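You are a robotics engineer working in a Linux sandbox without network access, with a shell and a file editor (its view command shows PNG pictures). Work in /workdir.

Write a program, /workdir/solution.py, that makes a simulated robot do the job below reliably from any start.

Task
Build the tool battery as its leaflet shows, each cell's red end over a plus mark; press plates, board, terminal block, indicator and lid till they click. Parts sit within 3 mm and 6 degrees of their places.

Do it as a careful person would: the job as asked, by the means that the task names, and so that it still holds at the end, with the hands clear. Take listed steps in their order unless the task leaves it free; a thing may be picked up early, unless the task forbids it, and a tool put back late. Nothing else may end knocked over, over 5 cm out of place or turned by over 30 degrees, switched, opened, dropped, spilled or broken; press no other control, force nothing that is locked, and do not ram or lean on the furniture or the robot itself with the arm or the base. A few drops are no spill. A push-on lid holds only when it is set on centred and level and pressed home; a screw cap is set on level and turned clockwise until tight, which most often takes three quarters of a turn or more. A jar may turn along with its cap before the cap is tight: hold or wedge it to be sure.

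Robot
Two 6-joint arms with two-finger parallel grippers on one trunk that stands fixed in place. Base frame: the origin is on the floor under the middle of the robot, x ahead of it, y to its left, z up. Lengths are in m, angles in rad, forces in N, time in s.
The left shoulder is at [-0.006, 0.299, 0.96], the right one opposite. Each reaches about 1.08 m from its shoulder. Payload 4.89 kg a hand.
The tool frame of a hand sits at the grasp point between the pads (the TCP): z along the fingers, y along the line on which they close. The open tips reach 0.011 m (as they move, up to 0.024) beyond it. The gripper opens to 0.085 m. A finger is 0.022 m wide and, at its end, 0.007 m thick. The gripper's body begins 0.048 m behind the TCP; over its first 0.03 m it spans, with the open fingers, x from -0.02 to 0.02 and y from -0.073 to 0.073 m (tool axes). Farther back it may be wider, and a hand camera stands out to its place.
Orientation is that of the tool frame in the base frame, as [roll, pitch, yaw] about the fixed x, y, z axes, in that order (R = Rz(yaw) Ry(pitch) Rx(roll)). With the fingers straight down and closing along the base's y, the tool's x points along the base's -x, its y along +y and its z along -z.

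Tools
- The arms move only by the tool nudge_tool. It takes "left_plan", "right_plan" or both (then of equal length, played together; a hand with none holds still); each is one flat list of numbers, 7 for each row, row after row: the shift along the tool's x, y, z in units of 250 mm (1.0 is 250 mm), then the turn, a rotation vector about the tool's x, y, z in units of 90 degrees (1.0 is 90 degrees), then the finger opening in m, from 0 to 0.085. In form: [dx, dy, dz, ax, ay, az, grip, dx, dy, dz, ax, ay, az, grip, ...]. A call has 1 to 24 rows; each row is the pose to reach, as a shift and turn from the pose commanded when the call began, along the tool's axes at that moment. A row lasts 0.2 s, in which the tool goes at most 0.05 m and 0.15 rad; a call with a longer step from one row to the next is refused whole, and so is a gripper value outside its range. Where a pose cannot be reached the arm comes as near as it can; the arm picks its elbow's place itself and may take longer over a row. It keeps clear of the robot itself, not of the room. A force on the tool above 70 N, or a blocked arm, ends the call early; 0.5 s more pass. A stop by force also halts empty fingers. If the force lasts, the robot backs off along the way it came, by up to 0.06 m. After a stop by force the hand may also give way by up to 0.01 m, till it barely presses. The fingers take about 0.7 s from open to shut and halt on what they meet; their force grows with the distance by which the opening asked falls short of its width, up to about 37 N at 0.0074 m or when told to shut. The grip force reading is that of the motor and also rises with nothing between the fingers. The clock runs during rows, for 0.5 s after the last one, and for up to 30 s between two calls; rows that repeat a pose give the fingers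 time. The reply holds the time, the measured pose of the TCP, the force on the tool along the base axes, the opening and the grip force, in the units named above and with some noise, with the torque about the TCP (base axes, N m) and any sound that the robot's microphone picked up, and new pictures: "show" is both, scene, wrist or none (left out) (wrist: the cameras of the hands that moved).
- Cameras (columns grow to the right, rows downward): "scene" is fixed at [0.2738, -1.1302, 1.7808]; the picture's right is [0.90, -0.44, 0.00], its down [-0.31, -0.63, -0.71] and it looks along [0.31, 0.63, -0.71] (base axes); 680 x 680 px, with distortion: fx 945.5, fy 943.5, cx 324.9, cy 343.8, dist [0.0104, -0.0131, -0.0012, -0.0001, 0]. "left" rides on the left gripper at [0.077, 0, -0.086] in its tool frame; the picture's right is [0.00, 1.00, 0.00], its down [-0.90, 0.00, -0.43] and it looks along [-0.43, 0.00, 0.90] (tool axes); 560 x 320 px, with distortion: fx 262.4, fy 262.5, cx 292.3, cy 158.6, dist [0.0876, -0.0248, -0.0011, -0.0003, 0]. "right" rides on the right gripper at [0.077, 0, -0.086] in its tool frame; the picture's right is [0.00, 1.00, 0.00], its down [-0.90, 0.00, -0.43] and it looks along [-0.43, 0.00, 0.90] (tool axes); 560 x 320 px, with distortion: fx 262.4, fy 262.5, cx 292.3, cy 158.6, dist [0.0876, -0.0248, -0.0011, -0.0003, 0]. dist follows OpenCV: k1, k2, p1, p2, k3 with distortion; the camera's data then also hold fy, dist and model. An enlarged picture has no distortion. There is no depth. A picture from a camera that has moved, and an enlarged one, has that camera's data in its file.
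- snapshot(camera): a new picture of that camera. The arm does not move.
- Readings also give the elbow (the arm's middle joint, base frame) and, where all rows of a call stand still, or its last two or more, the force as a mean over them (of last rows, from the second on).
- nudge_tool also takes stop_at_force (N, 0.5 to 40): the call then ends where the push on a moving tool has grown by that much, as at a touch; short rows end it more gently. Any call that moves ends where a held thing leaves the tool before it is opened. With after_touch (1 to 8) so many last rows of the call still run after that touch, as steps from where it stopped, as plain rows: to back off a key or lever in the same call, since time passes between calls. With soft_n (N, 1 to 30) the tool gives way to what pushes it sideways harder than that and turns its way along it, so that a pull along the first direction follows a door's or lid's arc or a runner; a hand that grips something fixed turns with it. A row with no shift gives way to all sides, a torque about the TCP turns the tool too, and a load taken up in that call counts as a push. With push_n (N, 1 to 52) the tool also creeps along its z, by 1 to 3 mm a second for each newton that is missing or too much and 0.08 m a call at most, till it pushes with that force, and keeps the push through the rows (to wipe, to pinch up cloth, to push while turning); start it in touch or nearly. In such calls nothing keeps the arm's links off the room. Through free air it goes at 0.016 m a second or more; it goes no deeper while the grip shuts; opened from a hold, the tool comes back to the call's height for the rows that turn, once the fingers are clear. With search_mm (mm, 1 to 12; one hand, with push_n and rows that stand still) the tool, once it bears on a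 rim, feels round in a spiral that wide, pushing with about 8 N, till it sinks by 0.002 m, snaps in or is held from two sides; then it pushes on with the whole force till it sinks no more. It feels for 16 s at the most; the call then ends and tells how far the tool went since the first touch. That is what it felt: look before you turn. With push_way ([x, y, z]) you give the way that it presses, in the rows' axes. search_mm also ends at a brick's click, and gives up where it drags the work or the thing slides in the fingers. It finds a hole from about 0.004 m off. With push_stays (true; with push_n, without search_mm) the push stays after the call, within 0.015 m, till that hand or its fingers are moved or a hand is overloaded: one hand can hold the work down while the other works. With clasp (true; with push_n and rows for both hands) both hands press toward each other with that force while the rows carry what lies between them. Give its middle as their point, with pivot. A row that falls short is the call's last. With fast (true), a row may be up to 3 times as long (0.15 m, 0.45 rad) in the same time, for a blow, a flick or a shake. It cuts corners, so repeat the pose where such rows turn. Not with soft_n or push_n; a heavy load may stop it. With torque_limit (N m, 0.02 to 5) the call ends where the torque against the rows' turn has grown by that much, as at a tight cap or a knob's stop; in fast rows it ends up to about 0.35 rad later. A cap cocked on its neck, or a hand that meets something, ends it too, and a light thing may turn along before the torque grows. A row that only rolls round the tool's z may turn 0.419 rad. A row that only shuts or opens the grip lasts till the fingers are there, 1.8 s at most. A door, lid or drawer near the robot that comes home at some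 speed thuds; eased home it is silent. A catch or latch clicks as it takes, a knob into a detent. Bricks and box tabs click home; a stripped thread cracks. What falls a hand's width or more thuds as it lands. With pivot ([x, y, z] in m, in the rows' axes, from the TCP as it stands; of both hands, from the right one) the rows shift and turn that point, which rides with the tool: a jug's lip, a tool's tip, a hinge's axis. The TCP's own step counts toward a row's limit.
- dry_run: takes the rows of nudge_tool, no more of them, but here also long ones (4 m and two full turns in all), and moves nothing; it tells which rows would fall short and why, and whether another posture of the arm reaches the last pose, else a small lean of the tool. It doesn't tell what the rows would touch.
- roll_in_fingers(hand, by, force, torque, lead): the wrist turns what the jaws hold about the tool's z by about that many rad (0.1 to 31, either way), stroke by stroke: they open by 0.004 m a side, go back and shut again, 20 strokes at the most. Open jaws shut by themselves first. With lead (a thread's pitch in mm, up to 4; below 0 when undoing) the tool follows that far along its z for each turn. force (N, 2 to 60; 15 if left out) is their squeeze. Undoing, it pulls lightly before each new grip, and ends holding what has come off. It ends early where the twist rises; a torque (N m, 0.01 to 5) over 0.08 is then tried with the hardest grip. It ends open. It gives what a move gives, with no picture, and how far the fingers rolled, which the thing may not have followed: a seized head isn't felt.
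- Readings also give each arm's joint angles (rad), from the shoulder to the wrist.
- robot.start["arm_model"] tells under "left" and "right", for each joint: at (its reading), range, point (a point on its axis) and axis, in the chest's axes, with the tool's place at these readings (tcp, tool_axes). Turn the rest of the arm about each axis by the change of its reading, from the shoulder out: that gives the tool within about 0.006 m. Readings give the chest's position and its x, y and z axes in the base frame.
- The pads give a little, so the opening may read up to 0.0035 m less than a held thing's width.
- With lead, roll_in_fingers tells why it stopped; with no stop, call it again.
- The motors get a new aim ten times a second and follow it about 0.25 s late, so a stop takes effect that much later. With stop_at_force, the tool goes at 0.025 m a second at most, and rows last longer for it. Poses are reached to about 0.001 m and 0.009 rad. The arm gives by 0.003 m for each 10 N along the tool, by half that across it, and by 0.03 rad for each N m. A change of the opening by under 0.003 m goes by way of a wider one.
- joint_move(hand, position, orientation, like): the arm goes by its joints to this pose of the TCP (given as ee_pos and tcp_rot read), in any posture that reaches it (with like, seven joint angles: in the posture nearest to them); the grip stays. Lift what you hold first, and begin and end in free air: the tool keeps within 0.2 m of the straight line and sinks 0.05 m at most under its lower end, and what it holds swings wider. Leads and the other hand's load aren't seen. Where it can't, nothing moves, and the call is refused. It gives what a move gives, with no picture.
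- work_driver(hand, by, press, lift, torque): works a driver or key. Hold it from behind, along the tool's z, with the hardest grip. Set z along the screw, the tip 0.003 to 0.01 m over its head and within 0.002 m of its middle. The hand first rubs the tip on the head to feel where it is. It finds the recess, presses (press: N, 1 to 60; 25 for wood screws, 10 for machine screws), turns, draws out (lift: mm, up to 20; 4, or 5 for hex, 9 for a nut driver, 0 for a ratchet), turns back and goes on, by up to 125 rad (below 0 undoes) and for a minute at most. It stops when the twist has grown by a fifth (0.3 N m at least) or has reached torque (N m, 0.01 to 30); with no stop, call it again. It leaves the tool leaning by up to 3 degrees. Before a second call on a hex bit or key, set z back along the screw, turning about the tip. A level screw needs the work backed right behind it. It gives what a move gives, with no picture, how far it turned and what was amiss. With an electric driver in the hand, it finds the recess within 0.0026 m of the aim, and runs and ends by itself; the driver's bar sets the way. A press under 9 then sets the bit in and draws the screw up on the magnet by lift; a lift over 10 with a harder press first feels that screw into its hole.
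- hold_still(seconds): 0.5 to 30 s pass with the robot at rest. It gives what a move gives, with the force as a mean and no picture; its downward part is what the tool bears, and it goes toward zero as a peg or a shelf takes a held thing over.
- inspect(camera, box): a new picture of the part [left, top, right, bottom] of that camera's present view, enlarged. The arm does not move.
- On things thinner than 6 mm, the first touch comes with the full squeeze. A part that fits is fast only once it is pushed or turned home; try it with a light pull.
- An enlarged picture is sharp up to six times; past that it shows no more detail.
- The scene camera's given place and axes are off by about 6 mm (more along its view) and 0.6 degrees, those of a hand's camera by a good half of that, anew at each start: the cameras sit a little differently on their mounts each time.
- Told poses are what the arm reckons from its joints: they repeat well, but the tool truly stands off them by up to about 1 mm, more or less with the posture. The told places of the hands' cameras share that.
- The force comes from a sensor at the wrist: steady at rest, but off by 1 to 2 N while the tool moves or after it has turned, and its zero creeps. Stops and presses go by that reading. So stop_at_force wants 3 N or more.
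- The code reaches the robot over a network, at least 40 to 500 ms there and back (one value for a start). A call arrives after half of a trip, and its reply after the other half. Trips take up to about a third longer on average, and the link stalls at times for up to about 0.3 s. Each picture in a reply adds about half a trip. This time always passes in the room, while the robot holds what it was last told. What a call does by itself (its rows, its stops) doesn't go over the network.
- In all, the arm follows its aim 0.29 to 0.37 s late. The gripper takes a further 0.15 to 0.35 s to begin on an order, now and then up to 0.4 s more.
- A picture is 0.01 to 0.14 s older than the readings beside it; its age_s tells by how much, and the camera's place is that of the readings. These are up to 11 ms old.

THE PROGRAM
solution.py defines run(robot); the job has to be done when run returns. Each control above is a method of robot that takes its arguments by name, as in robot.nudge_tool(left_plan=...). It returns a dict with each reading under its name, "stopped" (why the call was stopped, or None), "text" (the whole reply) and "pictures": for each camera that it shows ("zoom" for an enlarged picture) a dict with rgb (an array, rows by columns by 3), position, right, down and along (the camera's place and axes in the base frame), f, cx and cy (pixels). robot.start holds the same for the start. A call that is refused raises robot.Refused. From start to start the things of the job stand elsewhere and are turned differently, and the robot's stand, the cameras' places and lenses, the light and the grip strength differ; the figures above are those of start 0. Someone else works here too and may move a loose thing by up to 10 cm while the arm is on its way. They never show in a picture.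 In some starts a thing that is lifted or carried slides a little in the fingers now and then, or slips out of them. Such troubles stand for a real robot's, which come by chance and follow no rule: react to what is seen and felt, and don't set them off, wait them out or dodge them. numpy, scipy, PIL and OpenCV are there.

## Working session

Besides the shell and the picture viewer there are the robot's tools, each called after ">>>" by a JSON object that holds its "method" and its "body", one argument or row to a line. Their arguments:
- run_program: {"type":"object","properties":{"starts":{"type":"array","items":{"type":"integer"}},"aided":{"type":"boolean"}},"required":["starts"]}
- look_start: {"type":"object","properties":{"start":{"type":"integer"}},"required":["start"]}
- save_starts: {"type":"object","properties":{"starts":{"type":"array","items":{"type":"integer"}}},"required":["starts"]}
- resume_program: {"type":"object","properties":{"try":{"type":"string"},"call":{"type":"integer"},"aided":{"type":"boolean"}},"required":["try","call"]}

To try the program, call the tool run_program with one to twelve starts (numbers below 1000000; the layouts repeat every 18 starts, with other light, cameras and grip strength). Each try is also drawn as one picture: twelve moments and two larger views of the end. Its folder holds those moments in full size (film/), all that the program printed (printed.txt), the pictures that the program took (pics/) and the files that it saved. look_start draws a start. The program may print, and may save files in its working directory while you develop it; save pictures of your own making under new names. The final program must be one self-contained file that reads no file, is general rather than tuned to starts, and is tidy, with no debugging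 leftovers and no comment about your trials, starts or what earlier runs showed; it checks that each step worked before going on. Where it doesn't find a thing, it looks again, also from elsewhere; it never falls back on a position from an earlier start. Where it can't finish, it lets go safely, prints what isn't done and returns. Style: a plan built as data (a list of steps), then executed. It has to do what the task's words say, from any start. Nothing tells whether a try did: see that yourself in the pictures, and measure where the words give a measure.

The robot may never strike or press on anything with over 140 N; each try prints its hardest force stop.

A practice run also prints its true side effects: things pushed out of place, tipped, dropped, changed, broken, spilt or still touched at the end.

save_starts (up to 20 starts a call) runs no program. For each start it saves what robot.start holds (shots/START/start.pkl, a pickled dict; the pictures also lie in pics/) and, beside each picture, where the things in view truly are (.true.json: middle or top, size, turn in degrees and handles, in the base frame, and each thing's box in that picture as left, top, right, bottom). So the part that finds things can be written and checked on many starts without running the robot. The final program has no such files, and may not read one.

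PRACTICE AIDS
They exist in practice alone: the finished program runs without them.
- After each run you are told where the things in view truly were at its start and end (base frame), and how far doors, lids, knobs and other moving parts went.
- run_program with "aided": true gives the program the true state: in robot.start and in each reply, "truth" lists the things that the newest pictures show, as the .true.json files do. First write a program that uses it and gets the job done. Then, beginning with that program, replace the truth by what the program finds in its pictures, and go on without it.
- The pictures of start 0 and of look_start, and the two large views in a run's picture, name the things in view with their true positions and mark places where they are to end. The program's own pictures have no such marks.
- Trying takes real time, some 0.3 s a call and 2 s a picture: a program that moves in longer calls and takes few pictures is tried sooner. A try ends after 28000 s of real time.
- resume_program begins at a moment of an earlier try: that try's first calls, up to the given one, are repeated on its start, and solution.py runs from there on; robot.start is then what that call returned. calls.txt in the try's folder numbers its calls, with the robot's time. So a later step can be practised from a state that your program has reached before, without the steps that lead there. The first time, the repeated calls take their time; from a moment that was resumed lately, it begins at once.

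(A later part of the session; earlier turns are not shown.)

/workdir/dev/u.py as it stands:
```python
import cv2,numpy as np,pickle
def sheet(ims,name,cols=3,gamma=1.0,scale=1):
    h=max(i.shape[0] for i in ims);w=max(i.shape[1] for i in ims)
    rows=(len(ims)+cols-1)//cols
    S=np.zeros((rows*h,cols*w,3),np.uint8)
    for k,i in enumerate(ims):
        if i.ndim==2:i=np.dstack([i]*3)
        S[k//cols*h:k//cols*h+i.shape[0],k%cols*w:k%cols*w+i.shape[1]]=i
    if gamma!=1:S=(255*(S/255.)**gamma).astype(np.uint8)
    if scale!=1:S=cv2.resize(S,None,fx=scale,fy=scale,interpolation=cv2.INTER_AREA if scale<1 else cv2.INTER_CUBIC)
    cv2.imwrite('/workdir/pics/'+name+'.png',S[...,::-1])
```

>>> {"method": "run_program", "body": {
  "starts": [138,139,140,141,142,143,144,145,146,147,148,149]
}}

```text
start 138: the program ran to its end; ended at 4718 s after 1070 calls; force stops 0; side effects: none; picture: runs/029_start138/film.png
truly, at the start (base frame, m): black pack shell middle [0.862, -0.194, 0.751], turned 85.0 degrees; teal cell middle [0.644, 0.078, 0.755], turned -92.0 degrees; teal cell middle [0.643, 0.042, 0.755], turned -92.0 degrees; teal cell middle [0.641, 0.006, 0.755], turned -92.0 degrees; teal cell middle [0.64, -0.03, 0.755], turned -92.0 degrees; teal cell middle [0.638, -0.066, 0.755], turned -92.0 degrees; teal cell middle [0.694, -0.303, 0.755], turned -73.0 degrees; teal cell middle [0.704, -0.338, 0.755], turned -73.0 degrees; teal cell middle [0.714, -0.372, 0.755], turned -73.0 degrees; teal cell middle [0.724, -0.407, 0.755], turned -73.0 degrees; teal cell middle [0.735, -0.441, 0.755], turned -73.0 degrees; ribbed cell spacer middle [0.949, 0.061, 0.748], turned -29.0 degrees; black cell cover middle [0.734, -0.608,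 0.749], turned -1.0 degrees; orange release catch middle [0.902, -0.07, 0.752], turned 71.0 degrees; red contact plate middle [0.749, -0.042, 0.765], turned -71.0 degrees; blue contact plate middle [0.787, -0.029, 0.765], turned -71.0 degrees
truly, at the end (base frame, m): black pack shell middle [0.862, -0.194, 0.751], turned 85.0 degrees; teal cell middle [0.865, -0.173, 0.774], turned -95.0 degrees; teal cell middle [0.862, -0.195, 0.774], turned 85.0 degrees; teal cell middle [0.86, -0.217, 0.774], turned -95.0 degrees; teal cell middle [0.858, -0.239, 0.774], turned 85.0 degrees; teal cell middle [0.866, -0.15, 0.753], turned 85.0 degrees; teal cell middle [0.859, -0.238, 0.753], turned 85.0 degrees; teal cell middle [0.861, -0.216, 0.753], turned -95.0 degrees; teal cell middle [0.863, -0.194, 0.753], turned 85.0 degrees; teal cell middle [0.864, -0.172, 0.753], turned -95.0 degrees; teal cell middle [0.866, -0.151, 0.774], turned 85.0 degrees; ribbed cell spacer middle [0.862, -0.195, 0.765], turned -95.0 degrees; black cell cover middle [0.863, -0.195, 0.787], turned 85.0 degrees; orange release catch middle [0.867, -0.15, 0.799], turned 85.0 degrees; red contact plate middle [0.897, -0.197, 0.764], turned 85.0 degrees; blue contact plate middle [0.827, -0.191, 0.764], turned 85.0 degrees
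lower cell 1: the held thing left the tool
lower cell 1: something is in the way at the cell
upper cell 2: the held thing left the tool
lid: the held thing left the tool
lid: what looked like the lid is something else
lid: no lid is in sight
lid: what looked like the lid is something else
lid: no lid is in sight
lid: what looked like the lid is something else
lid: no lid is in sight
lid: what looked like the lid is something else
lid: no lid is in sight
lid: what looked like the lid is something else
lid: no lid is in sight
lid: what looked like the lid is something else
lid: no lid is in sight
lid: no lid is in sight
Not done: lid

start 139: the program ran to its end; ended at 942 s after 445 calls; force stops 0; side effects: none; picture: runs/029_start139/film.png
truly, at the start (base frame, m): black pack shell middle [0.913, -0.233, 0.751], turned 2.0 degrees; teal cell middle [0.782, 0.026, 0.755], turned -99.0 degrees; teal cell middle [0.777, -0.01, 0.755], turned -99.0 degrees; teal cell middle [0.771, -0.045, 0.755], turned -99.0 degrees; teal cell middle [0.766, -0.081, 0.755], turned -99.0 degrees; teal cell middle [0.76, -0.116, 0.755], turned -99.0 degrees; teal cell middle [0.789, -0.433, 0.755], turned -68.0 degrees; teal cell middle [0.803, -0.467, 0.755], turned -68.0 degrees; teal cell middle [0.817, -0.5, 0.755], turned -68.0 degrees; teal cell middle [0.83, -0.533, 0.755], turned -68.0 degrees; teal cell middle [0.844, -0.567, 0.755], turned -68.0 degrees; ribbed cell spacer middle [1.012, -0.014, 0.748], turned 79.0 degrees; black cell cover middle [0.966, -0.362, 0.749], turned 85.0 degrees; orange release catch middle [1.016, -0.257, 0.752], turned 64.0 degrees; red contact plate middle [0.877, -0.073, 0.765], turned -89.0 degrees; blue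 contact plate middle [0.917, -0.072, 0.765], turned -89.0 degrees
truly, at the end (base frame, m): black pack shell middle [0.912, -0.234, 0.751], turned 2.0 degrees; teal cell middle [0.911, -0.234, 0.774], turned 2.0 degrees; teal cell middle [0.868, -0.236, 0.774], turned 2.0 degrees; teal cell middle [0.934, -0.232, 0.753], turned -178.0 degrees; teal cell middle [0.89, -0.235, 0.753], turned -178.0 degrees; teal cell middle [0.868, -0.236, 0.753], turned 2.0 degrees; teal cell middle [0.912, -0.234, 0.753], turned 2.0 degrees; teal cell middle [0.956, -0.232, 0.753], turned 2.0 degrees; teal cell middle [0.889, -0.235, 0.774], turned -178.0 degrees; ribbed cell spacer middle [0.911, -0.234, 0.765], turned -178.0 degrees; black cell cover middle [0.911, -0.234, 0.787], turned 2.0 degrees; orange release catch middle [0.956, -0.232, 0.799], turned -177.0 degrees; red contact plate middle [0.913, -0.269, 0.764], turned 2.0 degrees; blue contact plate middle [0.911, -0.198, 0.764], turned 2.0 degrees; blue balance board middle [0.904, -0.234, 0.794], turned 2.0 degrees; green terminal block middle [0.926, -0.233, 0.802], turned -178.0 degrees
cover: the fingers did not get the cover
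The battery is built.

start 140: the program ran to its end; ended at 1025 s after 418 calls; force stops 0; side effects: none; picture: runs/029_start140/film.png
truly, at the start (base frame, m): black pack shell middle [0.814, -0.323, 0.751], turned -37.0 degrees; teal cell middle [0.639, 0.088, 0.755], turned -91.0 degrees; teal cell middle [0.639, 0.052, 0.755], turned -91.0 degrees; teal cell middle [0.638, 0.016, 0.755], turned -91.0 degrees; teal cell middle [0.638, -0.02, 0.755], turned -91.0 degrees; teal cell middle [0.637, -0.056, 0.755], turned -91.0 degrees; teal cell middle [0.685, -0.39, 0.755], turned -91.0 degrees; teal cell middle [0.684, -0.426, 0.755], turned -91.0 degrees; teal cell middle [0.684, -0.462, 0.755], turned -91.0 degrees; teal cell middle [0.683, -0.498, 0.755], turned -91.0 degrees; teal cell middle [0.683, -0.534, 0.755], turned -91.0 degrees; ribbed cell spacer middle [0.929, -0.016, 0.748], turned -52.0 degrees; black cell cover middle [0.79, -0.472, 0.749], turned -89.0 degrees; orange release catch middle [0.606, -0.377, 0.752], turned 21.0 degrees; red contact plate middle [0.765, 0.028, 0.765], turned -118.0 degrees; blue contact plate middle [0.801, 0.009, 0.765], turned -118.0 degrees
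truly, at the end (base frame, m): black pack shell middle [0.815, -0.323, 0.751], turned -37.0 degrees; teal cell middle [0.85, -0.349, 0.774], turned -37.0 degrees; teal cell middle [0.833, -0.335, 0.774], turned 143.0 degrees; teal cell middle [0.814, -0.323, 0.774], turned -37.0 degrees; teal cell middle [0.797, -0.309, 0.774], turned 143.0 degrees; teal cell middle [0.779, -0.296, 0.774], turned -37.0 degrees; ribbed cell spacer middle [0.815, -0.323, 0.765], turned -37.0 degrees; black cell cover middle [0.815, -0.323, 0.787], turned -37.0 degrees; orange release catch middle [0.851, -0.35, 0.799], turned 143.0 degrees; red contact plate middle [0.794, -0.351, 0.764], turned -37.0 degrees; blue contact plate middle [0.836, -0.294, 0.764], turned -37.0 degrees; blue balance board middle [0.81, -0.319, 0.794], turned -38.0 degrees; green terminal block middle [0.827, -0.332, 0.802], turned 143.0 degrees; white charge indicator middle [0.789, -0.303, 0.799], turned 142.0 degrees; grey pack lid middle [0.815, -0.323, 0.79], turned -37.0 degrees; cell rest middle [0.684, -0.462, 0.745], turned -91.0 degrees
upper cell 4: the held thing left the tool
The battery is built.

start 141: the program ran to its end; ended at 1743 s after 664 calls; force stops 0; side effects: none; picture: runs/029_start141/film.png
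truly, at the start (base frame, m): black pack shell middle [0.854, -0.324, 0.751], turned 25.0 degrees; teal cell middle [0.647, 0.105, 0.755], turned -85.0 degrees; teal cell middle [0.65, 0.07, 0.755], turned -85.0 degrees; teal cell middle [0.654, 0.034, 0.755], turned -85.0 degrees; teal cell middle [0.657, -0.002, 0.755], turned -85.0 degrees; teal cell middle [0.66, -0.038, 0.755], turned -85.0 degrees; teal cell middle [0.639, -0.375, 0.755], turned -82.0 degrees; teal cell middle [0.644, -0.411, 0.755], turned -82.0 degrees; teal cell middle [0.649, -0.446, 0.755], turned -82.0 degrees; teal cell middle [0.653, -0.482, 0.755], turned -82.0 degrees; teal cell middle [0.658, -0.518, 0.755], turned -82.0 degrees; ribbed cell spacer middle [0.924, 0.068, 0.748], turned -21.0 degrees; black cell cover middle [0.775, -0.468, 0.749], turned -93.0 degrees; orange release catch middle [0.796, -0.577, 0.752], turned -94.0 degrees; red contact plate middle [0.782, -0.059, 0.765], turned -95.0 degrees; blue contact plate middle [0.822, -0.062, 0.765], turned -95.0 degrees
truly, at the end (base frame, m): black pack shell middle [0.854, -0.323, 0.751], turned 24.0 degrees; teal cell middle [0.893, -0.305, 0.774], turned 25.0 degrees; teal cell middle [0.873, -0.314, 0.774], turned -156.0 degrees; teal cell middle [0.853, -0.323, 0.774], turned 25.0 degrees; teal cell middle [0.833, -0.332, 0.774], turned -155.0 degrees; teal cell middle [0.813, -0.342, 0.774], turned 24.0 degrees; teal cell middle [0.814, -0.341, 0.753], turned 24.0 degrees; ribbed cell spacer middle [0.853, -0.323, 0.765], turned -155.0 degrees; black cell cover middle [0.853, -0.323, 0.787], turned 25.0 degrees; orange release catch middle [0.894, -0.304, 0.799], turned -155.0 degrees; red contact plate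 middle [0.869, -0.355, 0.764], turned 24.0 degrees; blue contact plate middle [0.84, -0.291, 0.764], turned 24.0 degrees; blue balance board middle [0.847, -0.326, 0.794], turned 25.0 degrees; green terminal block middle [0.867, -0.317, 0.802], turned 25.0 degrees; white charge indicator middle [0.823, -0.337, 0.799], turned 25.0 degrees; grey pack lid middle [0.854, -0.323, 0.79], turned 25.0 degrees
red plate: the held thing left the tool
red plate: the red plate does not go into its stand
lower cell 1: the held thing left the tool
lower cell 3: the held thing left the tool
lid: the lid is not where it was
The battery is built.

start 142: the program ran to its end; ended at 826 s after 421 calls; force stops 0; side effects: none; picture: runs/029_start142/film.png
truly, at the start (base frame, m): black pack shell middle [0.799, -0.214, 0.751], turned -92.0 degrees; teal cell middle [0.675, 0.068, 0.755], turned -86.0 degrees; teal cell middle [0.678, 0.032, 0.755], turned -86.0 degrees; teal cell middle [0.68, -0.004, 0.755], turned -86.0 degrees; teal cell middle [0.683, -0.04, 0.755], turned -86.0 degrees; teal cell middle [0.686, -0.076, 0.755], turned -86.0 degrees; teal cell middle [0.659, -0.408, 0.755], turned -95.0 degrees; teal cell middle [0.656, -0.444, 0.755], turned -95.0 degrees; teal cell middle [0.652, -0.479, 0.755], turned -95.0 degrees; teal cell middle [0.649, -0.515, 0.755], turned -95.0 degrees; teal cell middle [0.646, -0.551, 0.755], turned -95.0 degrees; ribbed cell spacer middle [1.037, -0.006, 0.748], turned -11.0 degrees; black cell cover middle [0.773, -0.421, 0.749], turned -101.0 degrees; orange release catch middle [0.881, -0.204, 0.752], turned -53.0 degrees; red contact plate middle [0.839, -0.08, 0.765], turned -64.0 degrees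; blue contact plate middle [0.874, -0.062, 0.765], turned -64.0 degrees
truly, at the end (base frame, m): black pack shell middle [0.799, -0.213, 0.751], turned -92.0 degrees; teal cell middle [0.799, -0.213, 0.774], turned -92.0 degrees; teal cell middle [0.801, -0.169, 0.774], turned -92.0 degrees; teal cell middle [0.797, -0.257, 0.753], turned -92.0 degrees; teal cell middle [0.798, -0.235, 0.753], turned 88.0 degrees; teal cell middle [0.8, -0.191, 0.753], turned 88.0 degrees; teal cell middle [0.801, -0.169, 0.753], turned -92.0 degrees; teal cell middle [0.799, -0.213, 0.753], turned -92.0 degrees; ribbed cell spacer middle [0.799, -0.213, 0.765], turned -92.0 degrees; black cell cover middle [0.8, -0.213, 0.787], turned -92.0 degrees; orange release catch middle [0.798, -0.257, 0.799], turned -92.0 degrees; red contact plate middle [0.764, -0.212, 0.764], turned -92.0 degrees; blue contact plate middle [0.834, -0.214, 0.764], turned -92.0 degrees; blue balance board middle [0.8, -0.206, 0.794], turned -92.0 degrees; green terminal block middle [0.799, -0.228, 0.802], turned -92.0 degrees; white charge indicator middle [0.801, -0.18, 0.799], turned 88.0 degrees
The battery is built.

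start 143: the program ran to its end; ended at 800 s after 394 calls; force stops 0; side effects: none; picture: runs/029_start143/film.png
truly, at the start (base frame, m): black pack shell middle [0.792, -0.246, 0.751], turned 26.0 degrees; teal cell middle [0.661, 0.056, 0.755], turned -86.0 degrees; teal cell middle [0.664, 0.02, 0.755], turned -86.0 degrees; teal cell middle [0.666, -0.016, 0.755], turned -86.0 degrees; teal cell middle [0.669, -0.052, 0.755], turned -86.0 degrees; teal cell middle [0.672, -0.088, 0.755], turned -86.0 degrees; teal cell middle [0.663, -0.39, 0.755], turned -91.0 degrees; teal cell middle [0.662, -0.426, 0.755], turned -91.0 degrees; teal cell middle [0.661, -0.462, 0.755], turned -91.0 degrees; teal cell middle [0.66, -0.498, 0.755], turned -91.0 degrees; teal cell middle [0.66, -0.534, 0.755], turned -91.0 degrees; ribbed cell spacer middle [0.944, 0.049, 0.748], turned 160.0 degrees; black cell cover middle [0.79, -0.466, 0.749], turned 5.0 degrees; orange release catch middle [0.908, -0.428, 0.752], turned 132.0 degrees; red contact plate middle [0.791, 0.022, 0.765], turned -100.0 degrees; blue contact plate middle [0.831, 0.015, 0.765], turned -100.0 degrees
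truly, at the end (base frame, m): black pack shell middle [0.793, -0.246, 0.751], turned 26.0 degrees; teal cell middle [0.832, -0.226, 0.774], turned 27.0 degrees; teal cell middle [0.793, -0.246, 0.774], turned 26.0 degrees; teal cell middle [0.754, -0.266, 0.774], turned 26.0 degrees; teal cell middle [0.812, -0.236, 0.753], turned -154.0 degrees; teal cell middle [0.773, -0.255, 0.753], turned -153.0 degrees; teal cell middle [0.754, -0.265, 0.753], turned 26.0 degrees; ribbed cell spacer middle [0.792, -0.246, 0.765], turned 26.0 degrees; black cell cover middle [0.793, -0.246, 0.787], turned 27.0 degrees; orange release catch middle [0.833, -0.226, 0.799], turned 27.0 degrees; red contact plate middle [0.809, -0.277, 0.764], turned 26.0 degrees; blue contact plate middle [0.777, -0.214, 0.764], turned 26.0 degrees; blue balance board middle [0.787, -0.249, 0.794], turned 27.0 degrees; green terminal block middle [0.806, -0.239, 0.802], turned -153.0 degrees; white charge indicator middle [0.763, -0.261, 0.799], turned 27.0 degrees; grey pack lid middle [0.793, -0.246, 0.79], turned 27.0 degrees
The battery is built.

start 144: the program ran to its end; ended at 1148 s after 486 calls; force stops 0; side effects: none; picture: runs/029_start144/film.png
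truly, at the start (base frame, m): black pack shell middle [0.785, -0.179, 0.751], turned -92.0 degrees; teal cell middle [0.669, 0.066, 0.755], turned -97.0 degrees; teal cell middle [0.664, 0.03, 0.755], turned -97.0 degrees; teal cell middle [0.66, -0.006, 0.755], turned -97.0 degrees; teal cell middle [0.656, -0.042, 0.755], turned -97.0 degrees; teal cell middle [0.651, -0.077, 0.755], turned -97.0 degrees; teal cell middle [0.666, -0.422, 0.755], turned -99.0 degrees; teal cell middle [0.66, -0.457, 0.755], turned -99.0 degrees; teal cell middle [0.654, -0.493, 0.755], turned -99.0 degrees; teal cell middle [0.649, -0.528, 0.755], turned -99.0 degrees; teal cell middle [0.643, -0.564, 0.755], turned -99.0 degrees; ribbed cell spacer middle [1.035, 0.062, 0.748], turned -164.0 degrees; black cell cover middle [0.786, -0.502, 0.749], turned -179.0 degrees; orange release catch middle [0.877, -0.19, 0.752], turned -125.0 degrees; red contact plate middle [0.826, -0.009, 0.765], turned -117.0 degrees; blue contact plate middle [0.862, -0.027, 0.765], turned -117.0 degrees
truly, at the end (base frame, m): black pack shell middle [0.785, -0.178, 0.751], turned -93.0 degrees; teal cell middle [0.786, -0.157, 0.774], turned 88.0 degrees; teal cell middle [0.787, -0.134, 0.774], turned -93.0 degrees; teal cell middle [0.784, -0.2, 0.753], turned 87.0 degrees; teal cell middle [0.786, -0.156, 0.753], turned 87.0 degrees; teal cell middle [0.787, -0.134, 0.753], turned -92.0 degrees; teal cell middle [0.785, -0.178, 0.753], turned -93.0 degrees; teal cell middle [0.783, -0.223, 0.753], turned -92.0 degrees; teal cell middle [0.785, -0.178, 0.774], turned -93.0 degrees; ribbed cell spacer middle [0.785, -0.178, 0.765], turned -92.0 degrees; black cell cover middle [0.785,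 -0.178, 0.787], turned -92.0 degrees; orange release catch middle [0.784, -0.223, 0.799], turned -92.0 degrees; red contact plate middle [0.75, -0.177, 0.764], turned -92.0 degrees; blue contact plate middle [0.82, -0.18, 0.764], turned -92.0 degrees; blue balance board middle [0.786, -0.171, 0.794], turned -92.0 degrees; green terminal block middle [0.785, -0.193, 0.802], turned 87.0 degrees
lower cell 1: the held thing left the tool
spacer: the held thing left the tool
spacer: the fingers did not get the spacer
The battery is built.

start 145: the program ran to its end; ended at 949 s after 396 calls; force stops 0; side effects: none; picture: runs/029_start145/film.png
truly, at the start (base frame, m): black pack shell middle [0.836, -0.327, 0.751], turned -71.0 degrees; teal cell middle [0.68, 0.061, 0.755], turned -96.0 degrees; teal cell middle [0.677, 0.025, 0.755], turned -96.0 degrees; teal cell middle [0.673, -0.011, 0.755], turned -96.0 degrees; teal cell middle [0.669, -0.047, 0.755], turned -96.0 degrees; teal cell middle [0.666, -0.083, 0.755], turned -96.0 degrees; teal cell middle [0.64, -0.418, 0.755], turned -77.0 degrees; teal cell middle [0.648, -0.453, 0.755], turned -77.0 degrees; teal cell middle [0.656, -0.488, 0.755], turned -77.0 degrees; teal cell middle [0.664, -0.524, 0.755], turned -77.0 degrees; teal cell middle [0.672, -0.559, 0.755], turned -77.0 degrees; ribbed cell spacer middle [0.808, 0.144, 0.748], turned 175.0 degrees; black cell cover middle [0.802, -0.48, 0.749], turned -94.0 degrees; orange release catch middle [0.93, -0.255, 0.752], turned -47.0 degrees; red contact plate middle [0.791, -0.028, 0.765], turned -115.0 degrees; blue contact plate middle [0.827, -0.045, 0.765], turned -115.0 degrees
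truly, at the end (base frame, m): black pack shell middle [0.836, -0.327, 0.751], turned -71.0 degrees; teal cell middle [0.851, -0.367, 0.774], turned -71.0 degrees; teal cell middle [0.844, -0.347, 0.774], turned 109.0 degrees; teal cell middle [0.837, -0.326, 0.774], turned -71.0 degrees; teal cell middle [0.829, -0.305, 0.774], turned 109.0 degrees; teal cell middle [0.821, -0.284, 0.774], turned -71.0 degrees; ribbed cell spacer middle [0.837, -0.326, 0.765], turned 109.0 degrees; black cell cover middle [0.836, -0.326, 0.787], turned -71.0 degrees; orange release catch middle [0.852, -0.369, 0.799], turned -71.0 degrees; red contact plate middle [0.803, -0.339, 0.764], turned -71.0 degrees; blue contact plate middle [0.87, -0.315, 0.764], turned -71.0 degrees; blue balance board middle [0.834, -0.32, 0.794], turned -70.0 degrees; green terminal block middle [0.842, -0.34, 0.802], turned 110.0 degrees; white charge indicator middle [0.825, -0.295, 0.799], turned 110.0 degrees; grey pack lid middle [0.836, -0.327, 0.79], turned -71.0 degrees; cell rest middle [0.656, -0.489, 0.745], turned -77.0 degrees
The battery is built.

start 146: the program ran to its end; ended at 831 s after 427 calls; force stops 0; side effects: none; picture: runs/029_start146/film.png
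truly, at the start (base frame, m): black pack shell middle [0.86, -0.296, 0.751], turned -90.0 degrees; teal cell middle [0.698, 0.059, 0.755], turned -89.0 degrees; teal cell middle [0.699, 0.023, 0.755], turned -89.0 degrees; teal cell middle [0.699, -0.013, 0.755], turned -89.0 degrees; teal cell middle [0.7, -0.049, 0.755], turned -89.0 degrees; teal cell middle [0.7, -0.085, 0.755], turned -89.0 degrees; teal cell middle [0.687, -0.418, 0.755], turned -87.0 degrees; teal cell middle [0.689, -0.454, 0.755], turned -87.0 degrees; teal cell middle [0.69, -0.49, 0.755], turned -87.0 degrees; teal cell middle [0.692, -0.526, 0.755], turned -87.0 degrees; teal cell middle [0.693, -0.562, 0.755], turned -87.0 degrees; ribbed cell spacer middle [1.045, 0.028, 0.748], turned -17.0 degrees; black cell cover middle [0.825, -0.564, 0.749], turned -87.0 degrees; orange release catch middle [0.792, -0.396, 0.752], turned 111.0 degrees; red contact plate middle [0.833, 0.001, 0.765], turned -59.0 degrees; blue contact plate middle [0.867, 0.021, 0.765], turned -59.0 degrees
truly, at the end (base frame, m): black pack shell middle [0.861, -0.293, 0.751], turned -90.0 degrees; teal cell middle [0.861, -0.336, 0.774], turned -90.0 degrees; teal cell middle [0.862, -0.314, 0.774], turned 90.0 degrees; teal cell middle [0.862, -0.292, 0.774], turned -90.0 degrees; teal cell middle [0.861, -0.249, 0.774], turned -90.0 degrees; teal cell middle [0.861, -0.315, 0.753], turned 90.0 degrees; teal cell middle [0.861, -0.249, 0.753], turned -90.0 degrees; teal cell middle [0.861, -0.271, 0.753], turned 90.0 degrees; ribbed cell spacer middle [0.861, -0.292, 0.765], turned -90.0 degrees; black cell cover middle [0.861, -0.292, 0.787], turned -90.0 degrees; orange release catch middle [0.862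, -0.337, 0.799], turned 90.0 degrees; red contact plate middle [0.826, -0.293, 0.764], turned -90.0 degrees; blue contact plate middle [0.897, -0.293, 0.764], turned -90.0 degrees; blue balance board middle [0.861, -0.285, 0.794], turned -90.0 degrees; green terminal block middle [0.862, -0.307, 0.802], turned 90.0 degrees; white charge indicator middle [0.861, -0.259, 0.798], turned 91.0 degrees
The battery is built.

start 147: the program ran to its end; ended at 856 s after 427 calls; force stops 0; side effects: none; picture: runs/029_start147/film.png
truly, at the start (base frame, m): black pack shell middle [0.872, -0.302, 0.751], turned -175.0 degrees; teal cell middle [0.646, 0.096, 0.755], turned -84.0 degrees; teal cell middle [0.65, 0.06, 0.755], turned -84.0 degrees; teal cell middle [0.654, 0.024, 0.755], turned -84.0 degrees; teal cell middle [0.658, -0.011, 0.755], turned -84.0 degrees; teal cell middle [0.661, -0.047, 0.755], turned -84.0 degrees; teal cell middle [0.666, -0.406, 0.755], turned -101.0 degrees; teal cell middle [0.659, -0.441, 0.755], turned -101.0 degrees; teal cell middle [0.653, -0.476, 0.755], turned -101.0 degrees; teal cell middle [0.646, -0.512, 0.755], turned -101.0 degrees; teal cell middle [0.639, -0.547, 0.755], turned -101.0 degrees; ribbed cell spacer middle [0.783, -0.13, 0.748], turned -44.0 degrees; black cell cover middle [0.889, -0.498, 0.749], turned 9.0 degrees; orange release catch middle [0.703, -0.261, 0.752], turned -148.0 degrees; red contact plate middle [0.758, 0.041, 0.765], turned -74.0 degrees; blue contact plate middle [0.797, 0.052, 0.765], turned -74.0 degrees
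truly, at the end (base frame, m): black pack shell middle [0.872, -0.301, 0.751], turned -175.0 degrees; teal cell middle [0.828, -0.305, 0.774], turned -175.0 degrees; teal cell middle [0.851, -0.304, 0.774], turned 5.0 degrees; teal cell middle [0.873, -0.301, 0.774], turned -175.0 degrees; teal cell middle [0.894, -0.3, 0.774], turned 5.0 degrees; teal cell middle [0.828, -0.305, 0.753], turned -175.0 degrees; teal cell middle [0.916, -0.298, 0.753], turned -175.0 degrees; teal cell middle [0.894, -0.299, 0.753], turned 5.0 degrees; ribbed cell spacer middle [0.873, -0.302, 0.765], turned -175.0 degrees; black cell cover middle [0.873, -0.301, 0.787], turned -175.0 degrees; orange release catch middle [0.828, -0.305, 0.799], turned -175.0 degrees; red contact plate middle [0.868, -0.266, 0.764], turned -174.0 degrees; blue contact plate middle [0.875, -0.336, 0.764], turned -175.0 degrees; blue balance board middle [0.88, -0.3, 0.794], turned -175.0 degrees; green terminal block middle [0.858, -0.302, 0.802], turned -175.0 degrees; white charge indicator middle [0.905, -0.298, 0.799], turned 5.0 degrees
lid: the held thing left the tool
The battery is built.

start 148: the program ran to its end; ended at 1031 s after 432 calls; force stops 0; side effects: none; picture: runs/029_start148/film.png
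truly, at the start (base frame, m): black pack shell middle [0.891, -0.284, 0.751], turned -2.0 degrees; teal cell middle [0.695, -0.041, 0.755], turned -90.0 degrees; teal cell middle [0.695, -0.077, 0.755], turned -90.0 degrees; teal cell middle [0.695, -0.113, 0.755], turned -90.0 degrees; teal cell middle [0.695, -0.149, 0.755], turned -90.0 degrees; teal cell middle [0.695, -0.185, 0.755], turned -90.0 degrees; teal cell middle [0.693, -0.392, 0.755], turned -85.0 degrees; teal cell middle [0.696, -0.428, 0.755], turned -85.0 degrees; teal cell middle [0.7, -0.464, 0.755], turned -85.0 degrees; teal cell middle [0.703, -0.5, 0.755], turned -85.0 degrees; teal cell middle [0.706, -0.535, 0.755], turned -85.0 degrees; ribbed cell spacer middle [0.934, -0.013, 0.748], turned -87.0 degrees; black cell cover middle [0.854, -0.42, 0.749], turned -79.0 degrees; orange release catch middle [0.881, -0.191, 0.752], turned 71.0 degrees; red contact plate middle [0.795, -0.014, 0.765], turned -110.0 degrees; blue contact plate middle [0.833, -0.028, 0.765], turned -110.0 degrees
truly, at the end (base frame, m): black pack shell middle [0.889, -0.284, 0.751], turned -3.0 degrees; teal cell middle [0.911, -0.285, 0.774], turned 177.0 degrees; teal cell middle [0.867, -0.283, 0.774], turned 177.0 degrees; teal cell middle [0.934, -0.286, 0.753], turned -3.0 degrees; teal cell middle [0.89, -0.284, 0.753], turned -3.0 degrees; teal cell middle [0.846, -0.282, 0.753], turned -3.0 degrees; teal cell middle [0.868, -0.283, 0.753], turned 177.0 degrees; teal cell middle [0.912, -0.284, 0.753], turned 177.0 degrees; teal cell middle [0.845, -0.282, 0.774], turned -3.0 degrees; teal cell middle [0.889, -0.284, 0.774], turned -3.0 degrees; teal cell middle [0.933, -0.286, 0.774], turned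 -3.0 degrees; ribbed cell spacer middle [0.889, -0.284, 0.765], turned -3.0 degrees; black cell cover middle [0.889, -0.283, 0.787], turned -3.0 degrees; orange release catch middle [0.933, -0.286, 0.799], turned 177.0 degrees; red contact plate middle [0.888, -0.319, 0.764], turned -3.0 degrees; blue contact plate middle [0.891, -0.248, 0.764], turned -3.0 degrees
indicator: what looked like the indicator is something else
The battery is built.

start 149: the program ran to its end; ended at 994 s after 431 calls; force stops 0; side effects: none; picture: runs/029_start149/film.png
truly, at the start (base frame, m): black pack shell middle [0.84, -0.275, 0.751], turned -122.0 degrees; teal cell middle [0.702, 0.033, 0.755], turned -91.0 degrees; teal cell middle [0.701, -0.003, 0.755], turned -91.0 degrees; teal cell middle [0.701, -0.039, 0.755], turned -91.0 degrees; teal cell middle [0.701, -0.075, 0.755], turned -91.0 degrees; teal cell middle [0.7, -0.111, 0.755], turned -91.0 degrees; teal cell middle [0.735, -0.435, 0.755], turned -97.0 degrees; teal cell middle [0.73, -0.47, 0.755], turned -97.0 degrees; teal cell middle [0.726, -0.506, 0.755], turned -97.0 degrees; teal cell middle [0.722, -0.542, 0.755], turned -97.0 degrees; teal cell middle [0.718, -0.578, 0.755], turned -97.0 degrees; ribbed cell spacer middle [0.961, 0.092, 0.748], turned -136.0 degrees; black cell cover middle [0.83, -0.52, 0.749], turned -90.0 degrees; orange release catch middle [0.707, -0.319, 0.752], turned -137.0 degrees; red contact plate middle [0.821, -0.052, 0.765], turned -80.0 degrees; blue contact plate middle [0.86, -0.045, 0.765], turned -80.0 degrees
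truly, at the end (base frame, m): black pack shell middle [0.84, -0.275, 0.751], turned -122.0 degrees; teal cell middle [0.817, -0.312, 0.774], turned -122.0 degrees; teal cell middle [0.84, -0.275, 0.774], turned -122.0 degrees; teal cell middle [0.863, -0.238, 0.774], turned -122.0 degrees; teal cell middle [0.828, -0.294, 0.753], turned 59.0 degrees; teal cell middle [0.852, -0.257, 0.753], turned 59.0 degrees; teal cell middle [0.862, -0.237, 0.753], turned -122.0 degrees; ribbed cell spacer middle [0.84, -0.275, 0.765], turned -121.0 degrees; black cell cover middle [0.84, -0.276, 0.787], turned -122.0 degrees; orange release catch middle [0.816, -0.314, 0.799], turned -122.0 degrees; red contact plate middle [0.81, -0.257, 0.764], turned -121.0 degrees; blue contact plate middle [0.87, -0.294, 0.764], turned -121.0 degrees; blue balance board middle [0.844, -0.27, 0.794], turned -122.0 degrees; green terminal block middle [0.832, -0.288, 0.802], turned -121.0 degrees; white charge indicator middle [0.857, -0.248, 0.799], turned -121.0 degrees; grey pack lid middle [0.84, -0.275, 0.79], turned -121.0 degrees
terminal block: the held thing left the tool
The battery is built.
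```

View /workdir/runs/029_start138/film.png

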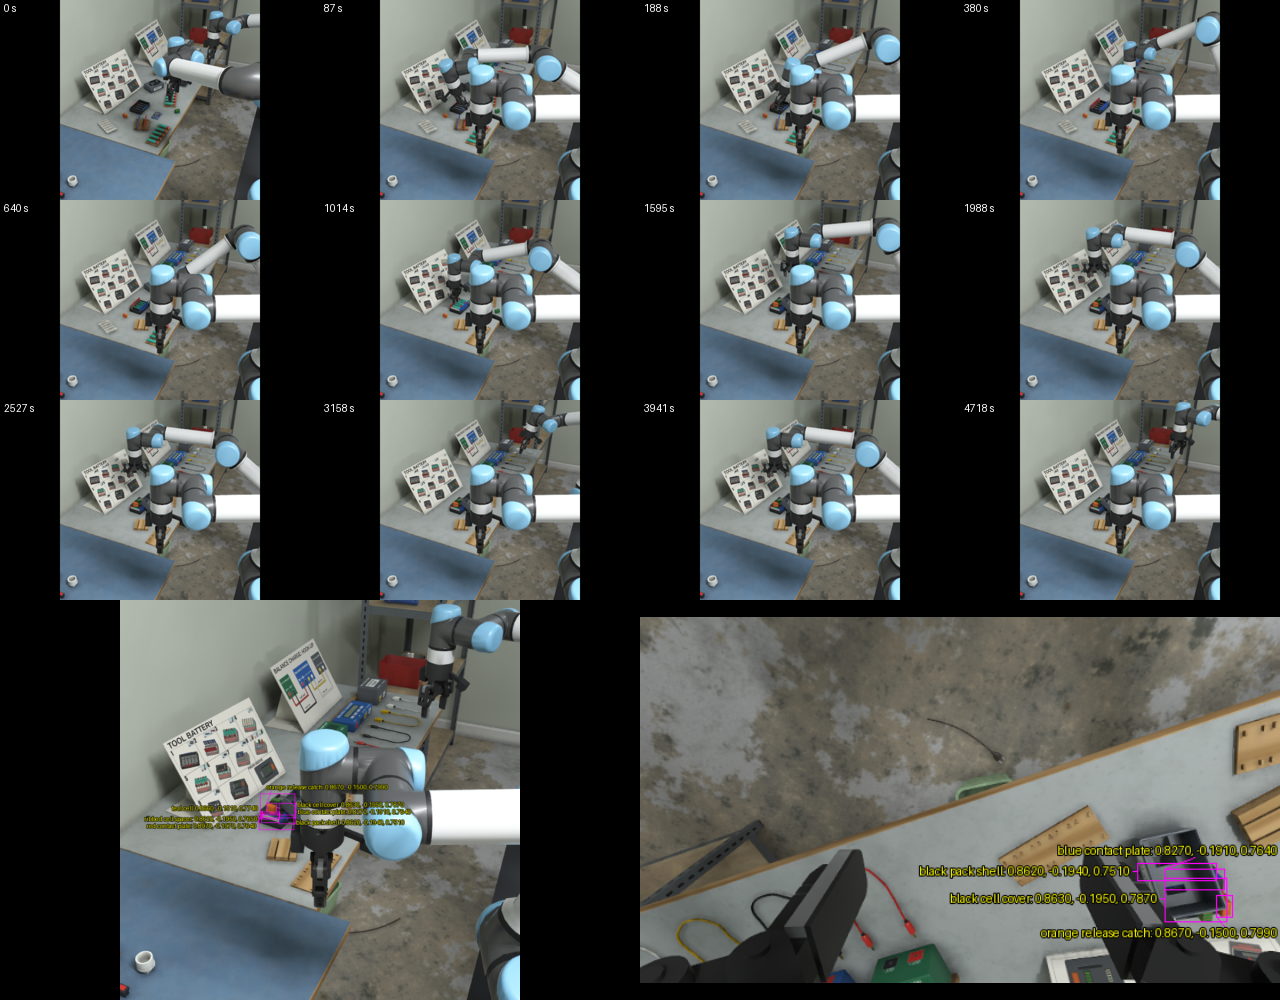

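```bash
cd /workdir && cp solution.py solution_029.py && ls runs/029_start138 && ls runs/029_start138/pics | wc -l && ls runs/029_start138/pics | tail -5 && ls runs/029_start138/film && grep -n "left the tool" runs/029_start138/calls.txt | cut -c1-250; head -c 600 runs/029_start138/calls.txt
```

```text
calls.txt
film
film.png
pics
printed.txt
solution.py
818
992_zoom.png
994_zoom.json
994_zoom.png
996_zoom.json
996_zoom.png
00_0s.png
01_87s.png
02_188s.png
03_380s.png
04_640s.png
05_1014s.png
06_1595s.png
07_1988s.png
08_2527s.png
09_3158s.png
10_3941s.png
11_4718s.png
1 4.1 s nudge_tool
2 7.0 s nudge_tool
3 7.3 s inspect
4 10.8 s nudge_tool
5 11.1 s inspect
6 14.6 s nudge_tool
7 14.8 s inspect
8 17.8 s nudge_tool
9 18.0 s inspect
10 21.3 s nudge_tool
11 21.5 s inspect
12 24.8 s nudge_tool
13 25.1 s inspect
14 34.6 s nudge_tool
15 35.0 s inspect
16 37.5 s nudge_tool
17 37.7 s inspect
18 41.9 s nudge_tool
19 42.2 s inspect
20 44.9 s nudge_tool
21 45.1 s inspect
22 49.4 s nudge_tool
23 49.7 s inspect
24 52.1 s nudge_tool
25 52.3 s inspect
26 56.8 s nudge_tool
27 57.1 s inspect
28 59.3 s nudge_tool
29 59.6 s inspect
30 87.2 s nudge_tool
31 87.5 s inspect
32 93.
```

```bash
cd /workdir && awk '{d=$2-p; p=$2; if (d>20) printf "%s@%s(%d) ", $1, $2, d}' runs/029_start138/calls.txt | head -c 1500; echo; cat runs/029_start138/pics/992_zoom.json; cat dev/t14.py; cat dev/mkr.py; cat dev/one.py; cat dev/sv.py
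```

```text
30@87.2(27) 38@139.1(36) 66@228.8(33) 102@335.9(35) 111@380.3(26) 123@441.5(35) 132@485.0(25) 282@812.5(35) 291@853.2(22) 489@1255.5(35) 498@1309.6(35) 520@1394.0(31) 528@1448.7(35) 535@1496.3(35) 542@1540.6(33) 554@1594.9(35) 561@1642.2(35) 568@1684.4(31) 576@1738.5(35) 583@1786.0(35) 590@1832.8(35) 602@1885.8(35) 610@1932.9(31) 618@1987.6(35) 625@2035.2(35) 632@2080.6(34) 644@2134.7(35) 650@2180.3(35) 657@2223.0(31) 665@2277.3(36) 672@2324.8(35) 679@2370.1(34) 691@2423.8(35) 700@2471.7(31) 708@2526.7(35) 715@2574.2(35) 722@2618.5(33) 734@2673.0(35) 741@2720.2(35) 748@2762.3(31) 756@2816.6(36) 763@2864.0(35) 770@2910.8(35) 782@2963.9(35) 790@3010.6(31) 798@3065.2(35) 805@3112.9(35) 812@3158.3(34) 824@3212.4(35) 830@3258.0(35) 837@3300.5(31) 845@3354.7(35) 852@3402.4(36) 859@3447.8(34) 871@3500.9(35) 877@3546.5(35) 886@3596.5(31) 894@3651.3(35) 901@3698.8(35) 908@3743.2(33) 920@3797.5(35) 927@3844.8(35) 934@3888.1(31) 942@3941.4(35) 949@3988.9(35) 956@4035.7(35) 968@4089.0(35) 976@4135.8(31) 984@4190.6(35) 991@4238.2(35) 998@4283.5(34) 1010@4337.8(35) 1016@4383.4(35) 1023@4425.9(31) 1031@4480.1(35) 1038@4527.6(35) 1045@4573.2(34) 1057@4626.4(35) 1063@4672.0(35) 1070@4717.8(35) 
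{"position": [0.8771, -0.0804, 1.0733], "right": [0.9803, 0.1896, 0.0545], "down": [0.1268, -0.8171, 0.5623], "along": [0.1512, -0.5444, -0.8251], "f": 397.2, "cx": 285.0, "cy": 233.0, "age_s": 0.024}import lib
from t10 import *
from multiprocessing import Pool
def one(a):
    run,call,kind=a.split(':');run=glob.glob(f'/workdir/runs/{run.replace("_","_start")}')[0].split('/')[-1];call=int(call)
    job,b,S=state(run,call);sh=[s for s in PLAN if s.name==S['step']][0].shape;out=[]
    lib.note=lambda *a,**k: a[0] in('find','settle') and out.append(a[1]+' '+' '.join('%.2f%s'%(s,d(T,SH[a[1]])) for s,T in list(zip(a[2::2],a[3::2]))[:2]))
    V,_=after(run,call,kind);t=time.time()
    try:
        if kind=='hunt': b.parts=b.others(job.sought);old=list(b.parts);b.revise(V);p=next(p for p in b.parts if p.shape is sh and p not in old)
        else: p=next(p for p in b.parts if p.shape is sh and not p.sure);b.settle(p,V)
        v=max(V,key=lambda v:v.shows(p.skin,b.screens(p)).sum());im=big(v,[(sh,p.pose)],s=2);c=(v.project(p.middle)*2).astype(int);r=int(1.3*sh.radius/v.pixel_size(p.middle)*2)
        im=cv2.resize(cv2.getRectSubPix(im,(2*r,2*r),(float(c[0]),float(c[1]))),(180,180),interpolation=cv2.INTER_AREA)
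    except (Trouble,StopIteration): im=np.zeros((180,180,3),np.uint8)
    return (f"{a} {time.time()-t:.0f}s "+' | '.join(out)).replace(', ',' ').replace('.0 ',' ').replace('.0]',']').replace('0.','.'),im
if __name__=='__main__':
    cv2.setNumThreads(1);O=Pool(2).map(one,sys.argv[1:],1)
    for s,_ in O: print(s)
    I=[i for _,i in O];I+=[0*I[0]]*(-len(I)%7)
    cv2.imwrite('/workdir/pics/sv.png',np.vstack([np.hstack(I[k:k+7]) for k in range(0,len(I),7)])[...,::-1])
"""mkr.py RUN CALL [count] [addon]: solution.py that resumes from a dumped state"""
import sys,pickle,glob,base64
run,call=sys.argv[1],int(sys.argv[2]);count=int(sys.argv[3]) if len(sys.argv)>3 else 1
blob=open(f'/workdir/runs/{run}/state{call}.pkl','rb').read()
src=''.join(open(f).read() for f in sorted(glob.glob('/workdir/src/p*.py'))+['/workdir/dev/debug.py'])
src+=f'''
import base64 as _b
def _restore(robot):
    S = _pk.loads(_b.b64decode({base64.b64encode(blob)!r}))
    SH = {{s.name: s for s in (*STOCK, STAND, RACK)}}
    r = _Counted(robot); _calls[0] = {call}
    r.start = {{**robot.start, 'arm_model': S['model'], 'pictures': {{k: {{**a['lens'], 'rgb': np.zeros((320, 560, 3))}} for k, a in zip(('right', 'left'), S['arms'])}}}}
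    job = Job(r); b = job.bench
    for arm, a in zip((job.arm, job.helper), S['arms']):
        arm.aim, arm.opening, arm.clicks = a['aim'], a['opening'], a['clicks']; arm.camera.__dict__.update(a['cam'])
    def P(p): return Part(SH[p[0]], *p[1:])
    b.parts, b.phantoms, b.height, b.extent = [P(p) for p in S['parts']], [P(p) for p in S['phantoms']], S['height'], S['extent']
    job.sought = b.parts[S['sought']] if isinstance(S['sought'], int) else S['sought'] and P(S['sought'])
    if S['in_hand']: job.in_hand = (job.arm if S['in_hand'][0] == 'right' else job.helper, Hold(**S['in_hand'][1]), S['in_hand'][2])
    return job, S
def run(robot):
    job, S = _restore(robot)
    k = [s.name for s in PLAN].index(S['step'])
    if S['troubled']: job.recover(PLAN[k])
    for step in PLAN[k:k + {count}]:
        note('==', step.name, job.arm.reply['time'])
        if not job.do(step): print('FAILED', step.name); break
    job.finish()
'''+''.join(open(f).read() for f in sys.argv[4:])
open('/workdir/solution.py','w').write(src)
MOST_STAGES=6
from lib import *
ims=[]
for a in sys.argv[1:]:
    if ':' in a:
        run,ns=a.split(':');ims+=[(run,int(n)) for n in ns.split(',')]
    else: s=float(a)
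sheet([big(*loadv(r,n),s=s) for r,n in ims],'sv',2 if s>1 else 3)
```

```bash
cd /workdir && sed -n 470,530p runs/029_start138/calls.txt | tr '\n' ';' | sed 's/nudge_tool/n/g; s/inspect/I/g; s/ s / /g'; echo; python3 - <<'EOF'
import cv2, numpy as np, glob, os
d='/workdir/runs/029_start138/pics/'
ns=sorted(int(os.path.basename(f).split('_')[0]) for f in glob.glob(d+'*_zoom.png'))
ns=[n for n in ns if 478<=n<=520]
print(ns)
ims=[]
for n in ns[:12]:
    im=cv2.imread(d+f'{n:03d}_zoom.png'); s=min(420/im.shape[1],330/im.shape[0]); im=cv2.resize(im,None,fx=s,fy=s,interpolation=cv2.INTER_AREA)
    c=np.zeros((330,420,3),np.uint8); c[:im.shape[0],:im.shape[1]]=im; cv2.putText(c,str(n),(4,16),0,0.5,(0,255,255),1); ims.append(c)
ims+=[0*ims[0]]*(-len(ims)%3)
cv2.imwrite('/workdir/pics/d138.png',np.vstack([np.hstack(ims[k:k+3]) for k in range(0,len(ims),3)]))
EOF
cat dev/lib.py; cat dev/t10.py
```

```text
470 1182.0 n;471 1184.4 n;472 1186.3 n;473 1186.6 I;474 1188.4 n;475 1194.2 n;476 1196.4 n;477 1196.6 I;478 1197.2 I;479 1199.4 n;480 1203.9 n;481 1205.8 n;482 1207.4 n;483 1210.0 n;484 1210.2 I;485 1214.7 n;486 1214.9 I;487 1219.4 n;488 1219.7 I;489 1255.5 n;490 1258.9 n;491 1259.1 I;492 1265.0 n;493 1266.2 n;494 1266.4 I;495 1272.3 n;496 1273.7 n;497 1273.9 I;498 1309.6 n;499 1309.8 I;500 1315.9 n;501 1317.6 n;502 1321.0 n;503 1322.9 n;504 1324.5 n;505 1330.3 n;506 1331.8 n;507 1333.5 n;508 1335.8 n;509 1337.6 n;510 1339.3 n;511 1345.1 n;512 1347.2 n;513 1347.5 I;514 1353.4 n;515 1354.6 n;516 1354.9 I;517 1360.7 n;518 1362.1 n;519 1362.3 I;520 1394.0 n;521 1399.8 n;522 1403.1 n;523 1403.4 I;524 1407.9 n;525 1408.1 I;526 1412.6 n;527 1412.8 I;528 1448.7 n;529 1450.7 n;530 1450.9 I;
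[478, 482, 483, 486, 491, 493, 497, 500, 501, 504, 509, 511, 515, 520]
import glob,pickle,time,sys
exec(''.join(open(f).read() for f in sorted(glob.glob('/workdir/src/p*.py'))))
from u import sheet
def overlay(view,items,screens=(),g=.8):
    im=(255*(view.rgb/255.)**g).astype(np.uint8)
    for k,(sh,T) in enumerate(items):
        P=visible_outline(sh,T,view,screens)[0]
        if len(P):
            for u,v in np.round(view.project(apply(T,P))).astype(int): im[v,u]=[(255,255,0),(255,0,255),(0,255,255)][k%3]
    return im
def load5(s):
    V,tr=pickle.load(open(f'/workdir/runs/005_start{s}/views.pkl','rb'));cam=Camera()
    S=[View(v['pic'],cam,v['T'],.085) for v in V if v['name']=='survey'];C=[View(v['pic'],cam,v['T'],.085) for v in V if v['name']=='shell']
    cam.balance(S);return cam,S,C,tr
def xyyaw(T): return f"({T[0,3]*1e3:.1f},{T[1,3]*1e3:.1f},{(T[2,3]-.74)*1e3:.1f},{np.arctan2(T[1,0],T[0,0])/DEG:.1f})"
SH={s.name:s for s in (SHELL,CELL,SPACER,COVER,BOARD,LID,RED_PLATE,BLUE_PLATE,LEAFLET,STAND,RACK,CATCH,INDICATOR,TERMINAL)}
def loadv(run,n):
    d,png,err,bc,items=pickle.load(open(glob.glob(f'/workdir/runs/{run}*/v{n}.pkl')[0],'rb'))
    cam=Camera();cam.error=err;cam.bench_colour=bc
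    v=View.__new__(View);v.__dict__.update(d);v.camera=cam;v.rgb=cv2.imdecode(png,1);v.maps={}
    v.soft=cv2.GaussianBlur(np.sqrt(v.rgb.astype(np.float32)+5),(0,0),.8)
    return v,[(SH[s] if isinstance(s,str) else Pack([(SH[m],P) for m,P in s]),T) for s,T in items]
def big(view,items,screens=(),g=.8,s=2,fingers=False):
    im=cv2.resize((255*(view.rgb/255.)**g).astype(np.uint8),None,fx=s,fy=s,interpolation=cv2.INTER_CUBIC)
    def dot(px,c):
        for u,v in np.round((px+.5)*s-.5).astype(int):
            if 0<=u<im.shape[1] and 0<=v<im.shape[0]: im[v,u]=c
    for k,(sh,T) in enumerate(items):
        P=visible_outline(sh,T,view,screens)[0]
        if len(P): dot(view.project(apply(T,P)),[(255,255,0),(255,0,255),(0,255,255)][k%3])
    if fingers:
        for b in view.fingers:
            c=view.project(apply(view.tool,np.array(list(product(*b)))))
            for i in range(8):
                for j in (1,2,4):
                    if not i&j: cv2.line(im,tuple(np.round(c[i]*s).astype(int)),tuple(np.round(c[i|j]*s).astype(int)),(0,255,0),1)
    return im

def note(*a,**k):
    if VERBOSE: print(*[('%.2f'%v if isinstance(v,(float,np.floating)) else xyyaw(v) if isinstance(v,np.ndarray) and v.shape==(4,4) else v) for v in a],end='; ')
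VERBOSE=True
def views_of(run,ns):
    L=[loadv(run,n) for n in ns]
    return [v for v,_ in L],L[0][1]
from lib import *
import re
class R: pass
def state(run,call):
    S=pickle.load(open(f'/workdir/runs/{run}/state{call}.pkl','rb'))
    s=int(run.split('start')[1]);r=R();r.start=pickle.load(open(f'/workdir/shots/{s%18}/start.pkl','rb'));r.Refused=KeyError;r.start['arm_model']=S['model']
    job=Job(r);b=job.bench;P=lambda p:Part(SH[p[0]],*p[1:])
    b.parts,b.phantoms,b.height,b.extent=[P(p) for p in S['parts']],[],S['height'],S['extent']
    job.sought=b.parts[S['sought']] if isinstance(S['sought'],int) else S['sought'] and P(S['sought'])
    return job,b,S
def after(run,call,kind):
    L=open(f'/workdir/runs/{run}/log.txt').read();L=L[re.search(f'call{call}\\b',L).end():]
    return views_of(run,[int(n) for n in re.findall(f'^{kind} v(\\d+)',L,re.M)[:3]])
def blobs(shape,views,bench,centre):
    step=3*MM;size=min(np.sort(shape.size)[1]/2.2,shape.radius/3)
    grid=np.stack(np.meshgrid(centre[0]+span(.15,step),centre[1]+span(.15,step),bench.height+np.arange(2*MM,.09,step),indexing='ij'),-1);G=grid.reshape(-1,3)
    least,count=np.ones(len(G)),np.zeros(len(G))
    A=[sample(likeness(v.colours(),np.array(PAINT[shape.key])).astype(np.float32),v.project(grid.reshape(len(grid),-1,3))).ravel() for v in views]
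    some=np.sum(A,0)>.6
    for v,a in zip(views,A):
        seen=some.copy();seen[some]=v.shows(G[some],bench.screens())
        least[seen]=np.minimum(least,a)[seen];count+=seen
    from scipy import ndimage as N
    heat=N.gaussian_filter((least*(count>1)).reshape(grid.shape[:3]),size/step,mode='constant')
    pk=(heat==N.maximum_filter(heat,5))&(heat>.2*heat.max())
    o=np.argsort(-heat[pk]);return grid[pk][o],heat[pk][o]
def find_tilted(shape,rest,spot,views,screens):
    step=np.clip(shape.radius/9,2*MM,5*MM);T=moved(rest,spot-apply(rest,shape.middle))
    tilts=[Y*a for a in span(66,22)] if shape is CELL else lattice(40,20)
    poses=[moved(moved(T,spin=t*DEG,about=spot),spin=Z*a*DEG,about=spot) for t in tilts for a in range(0,360,15)]
    rough=search(shape,poses,views,np.array(list(product(span(3*step,step),repeat=3))),step*.7,screens)
    return [track_freely(shape,T,views,screens) for _,T in rough[:4]],[round(s,2) for s,_ in rough[:4]]
def d(T,sh): return (apply(T,sh.middle)*1e3).round(0).tolist(),T[2,:3].round(2).tolist()
if __name__=='__main__':
  for run,call,sh in (('021_start68',383,CELL),('021_start68',460,CELL),('021_start70',448,CELL),('021_start68',44,RED_PLATE),('021_start70',45,RED_PLATE)):
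    job,b,S=state(run,call);b.parts.remove(job.sought);V,_=after(run,call,'hunt');t=time.time()
    c=S['arms'][0]['aim'][:3,3];sp,h=blobs(sh,V,b,c);print(run,call,(sp[:4]*1e3).round().tolist(),h[:4].round(2),'%.0fs'%(time.time()-t))
    F,r=find_tilted(sh,rests_of(sh)[-1],sp[0],V,b.screens(Part(sh,pose(sp[0]))));print('   ',r,[round(s,2) for s,T in F],d(best(F)[1],sh),'%.0fs'%(time.time()-t))
```

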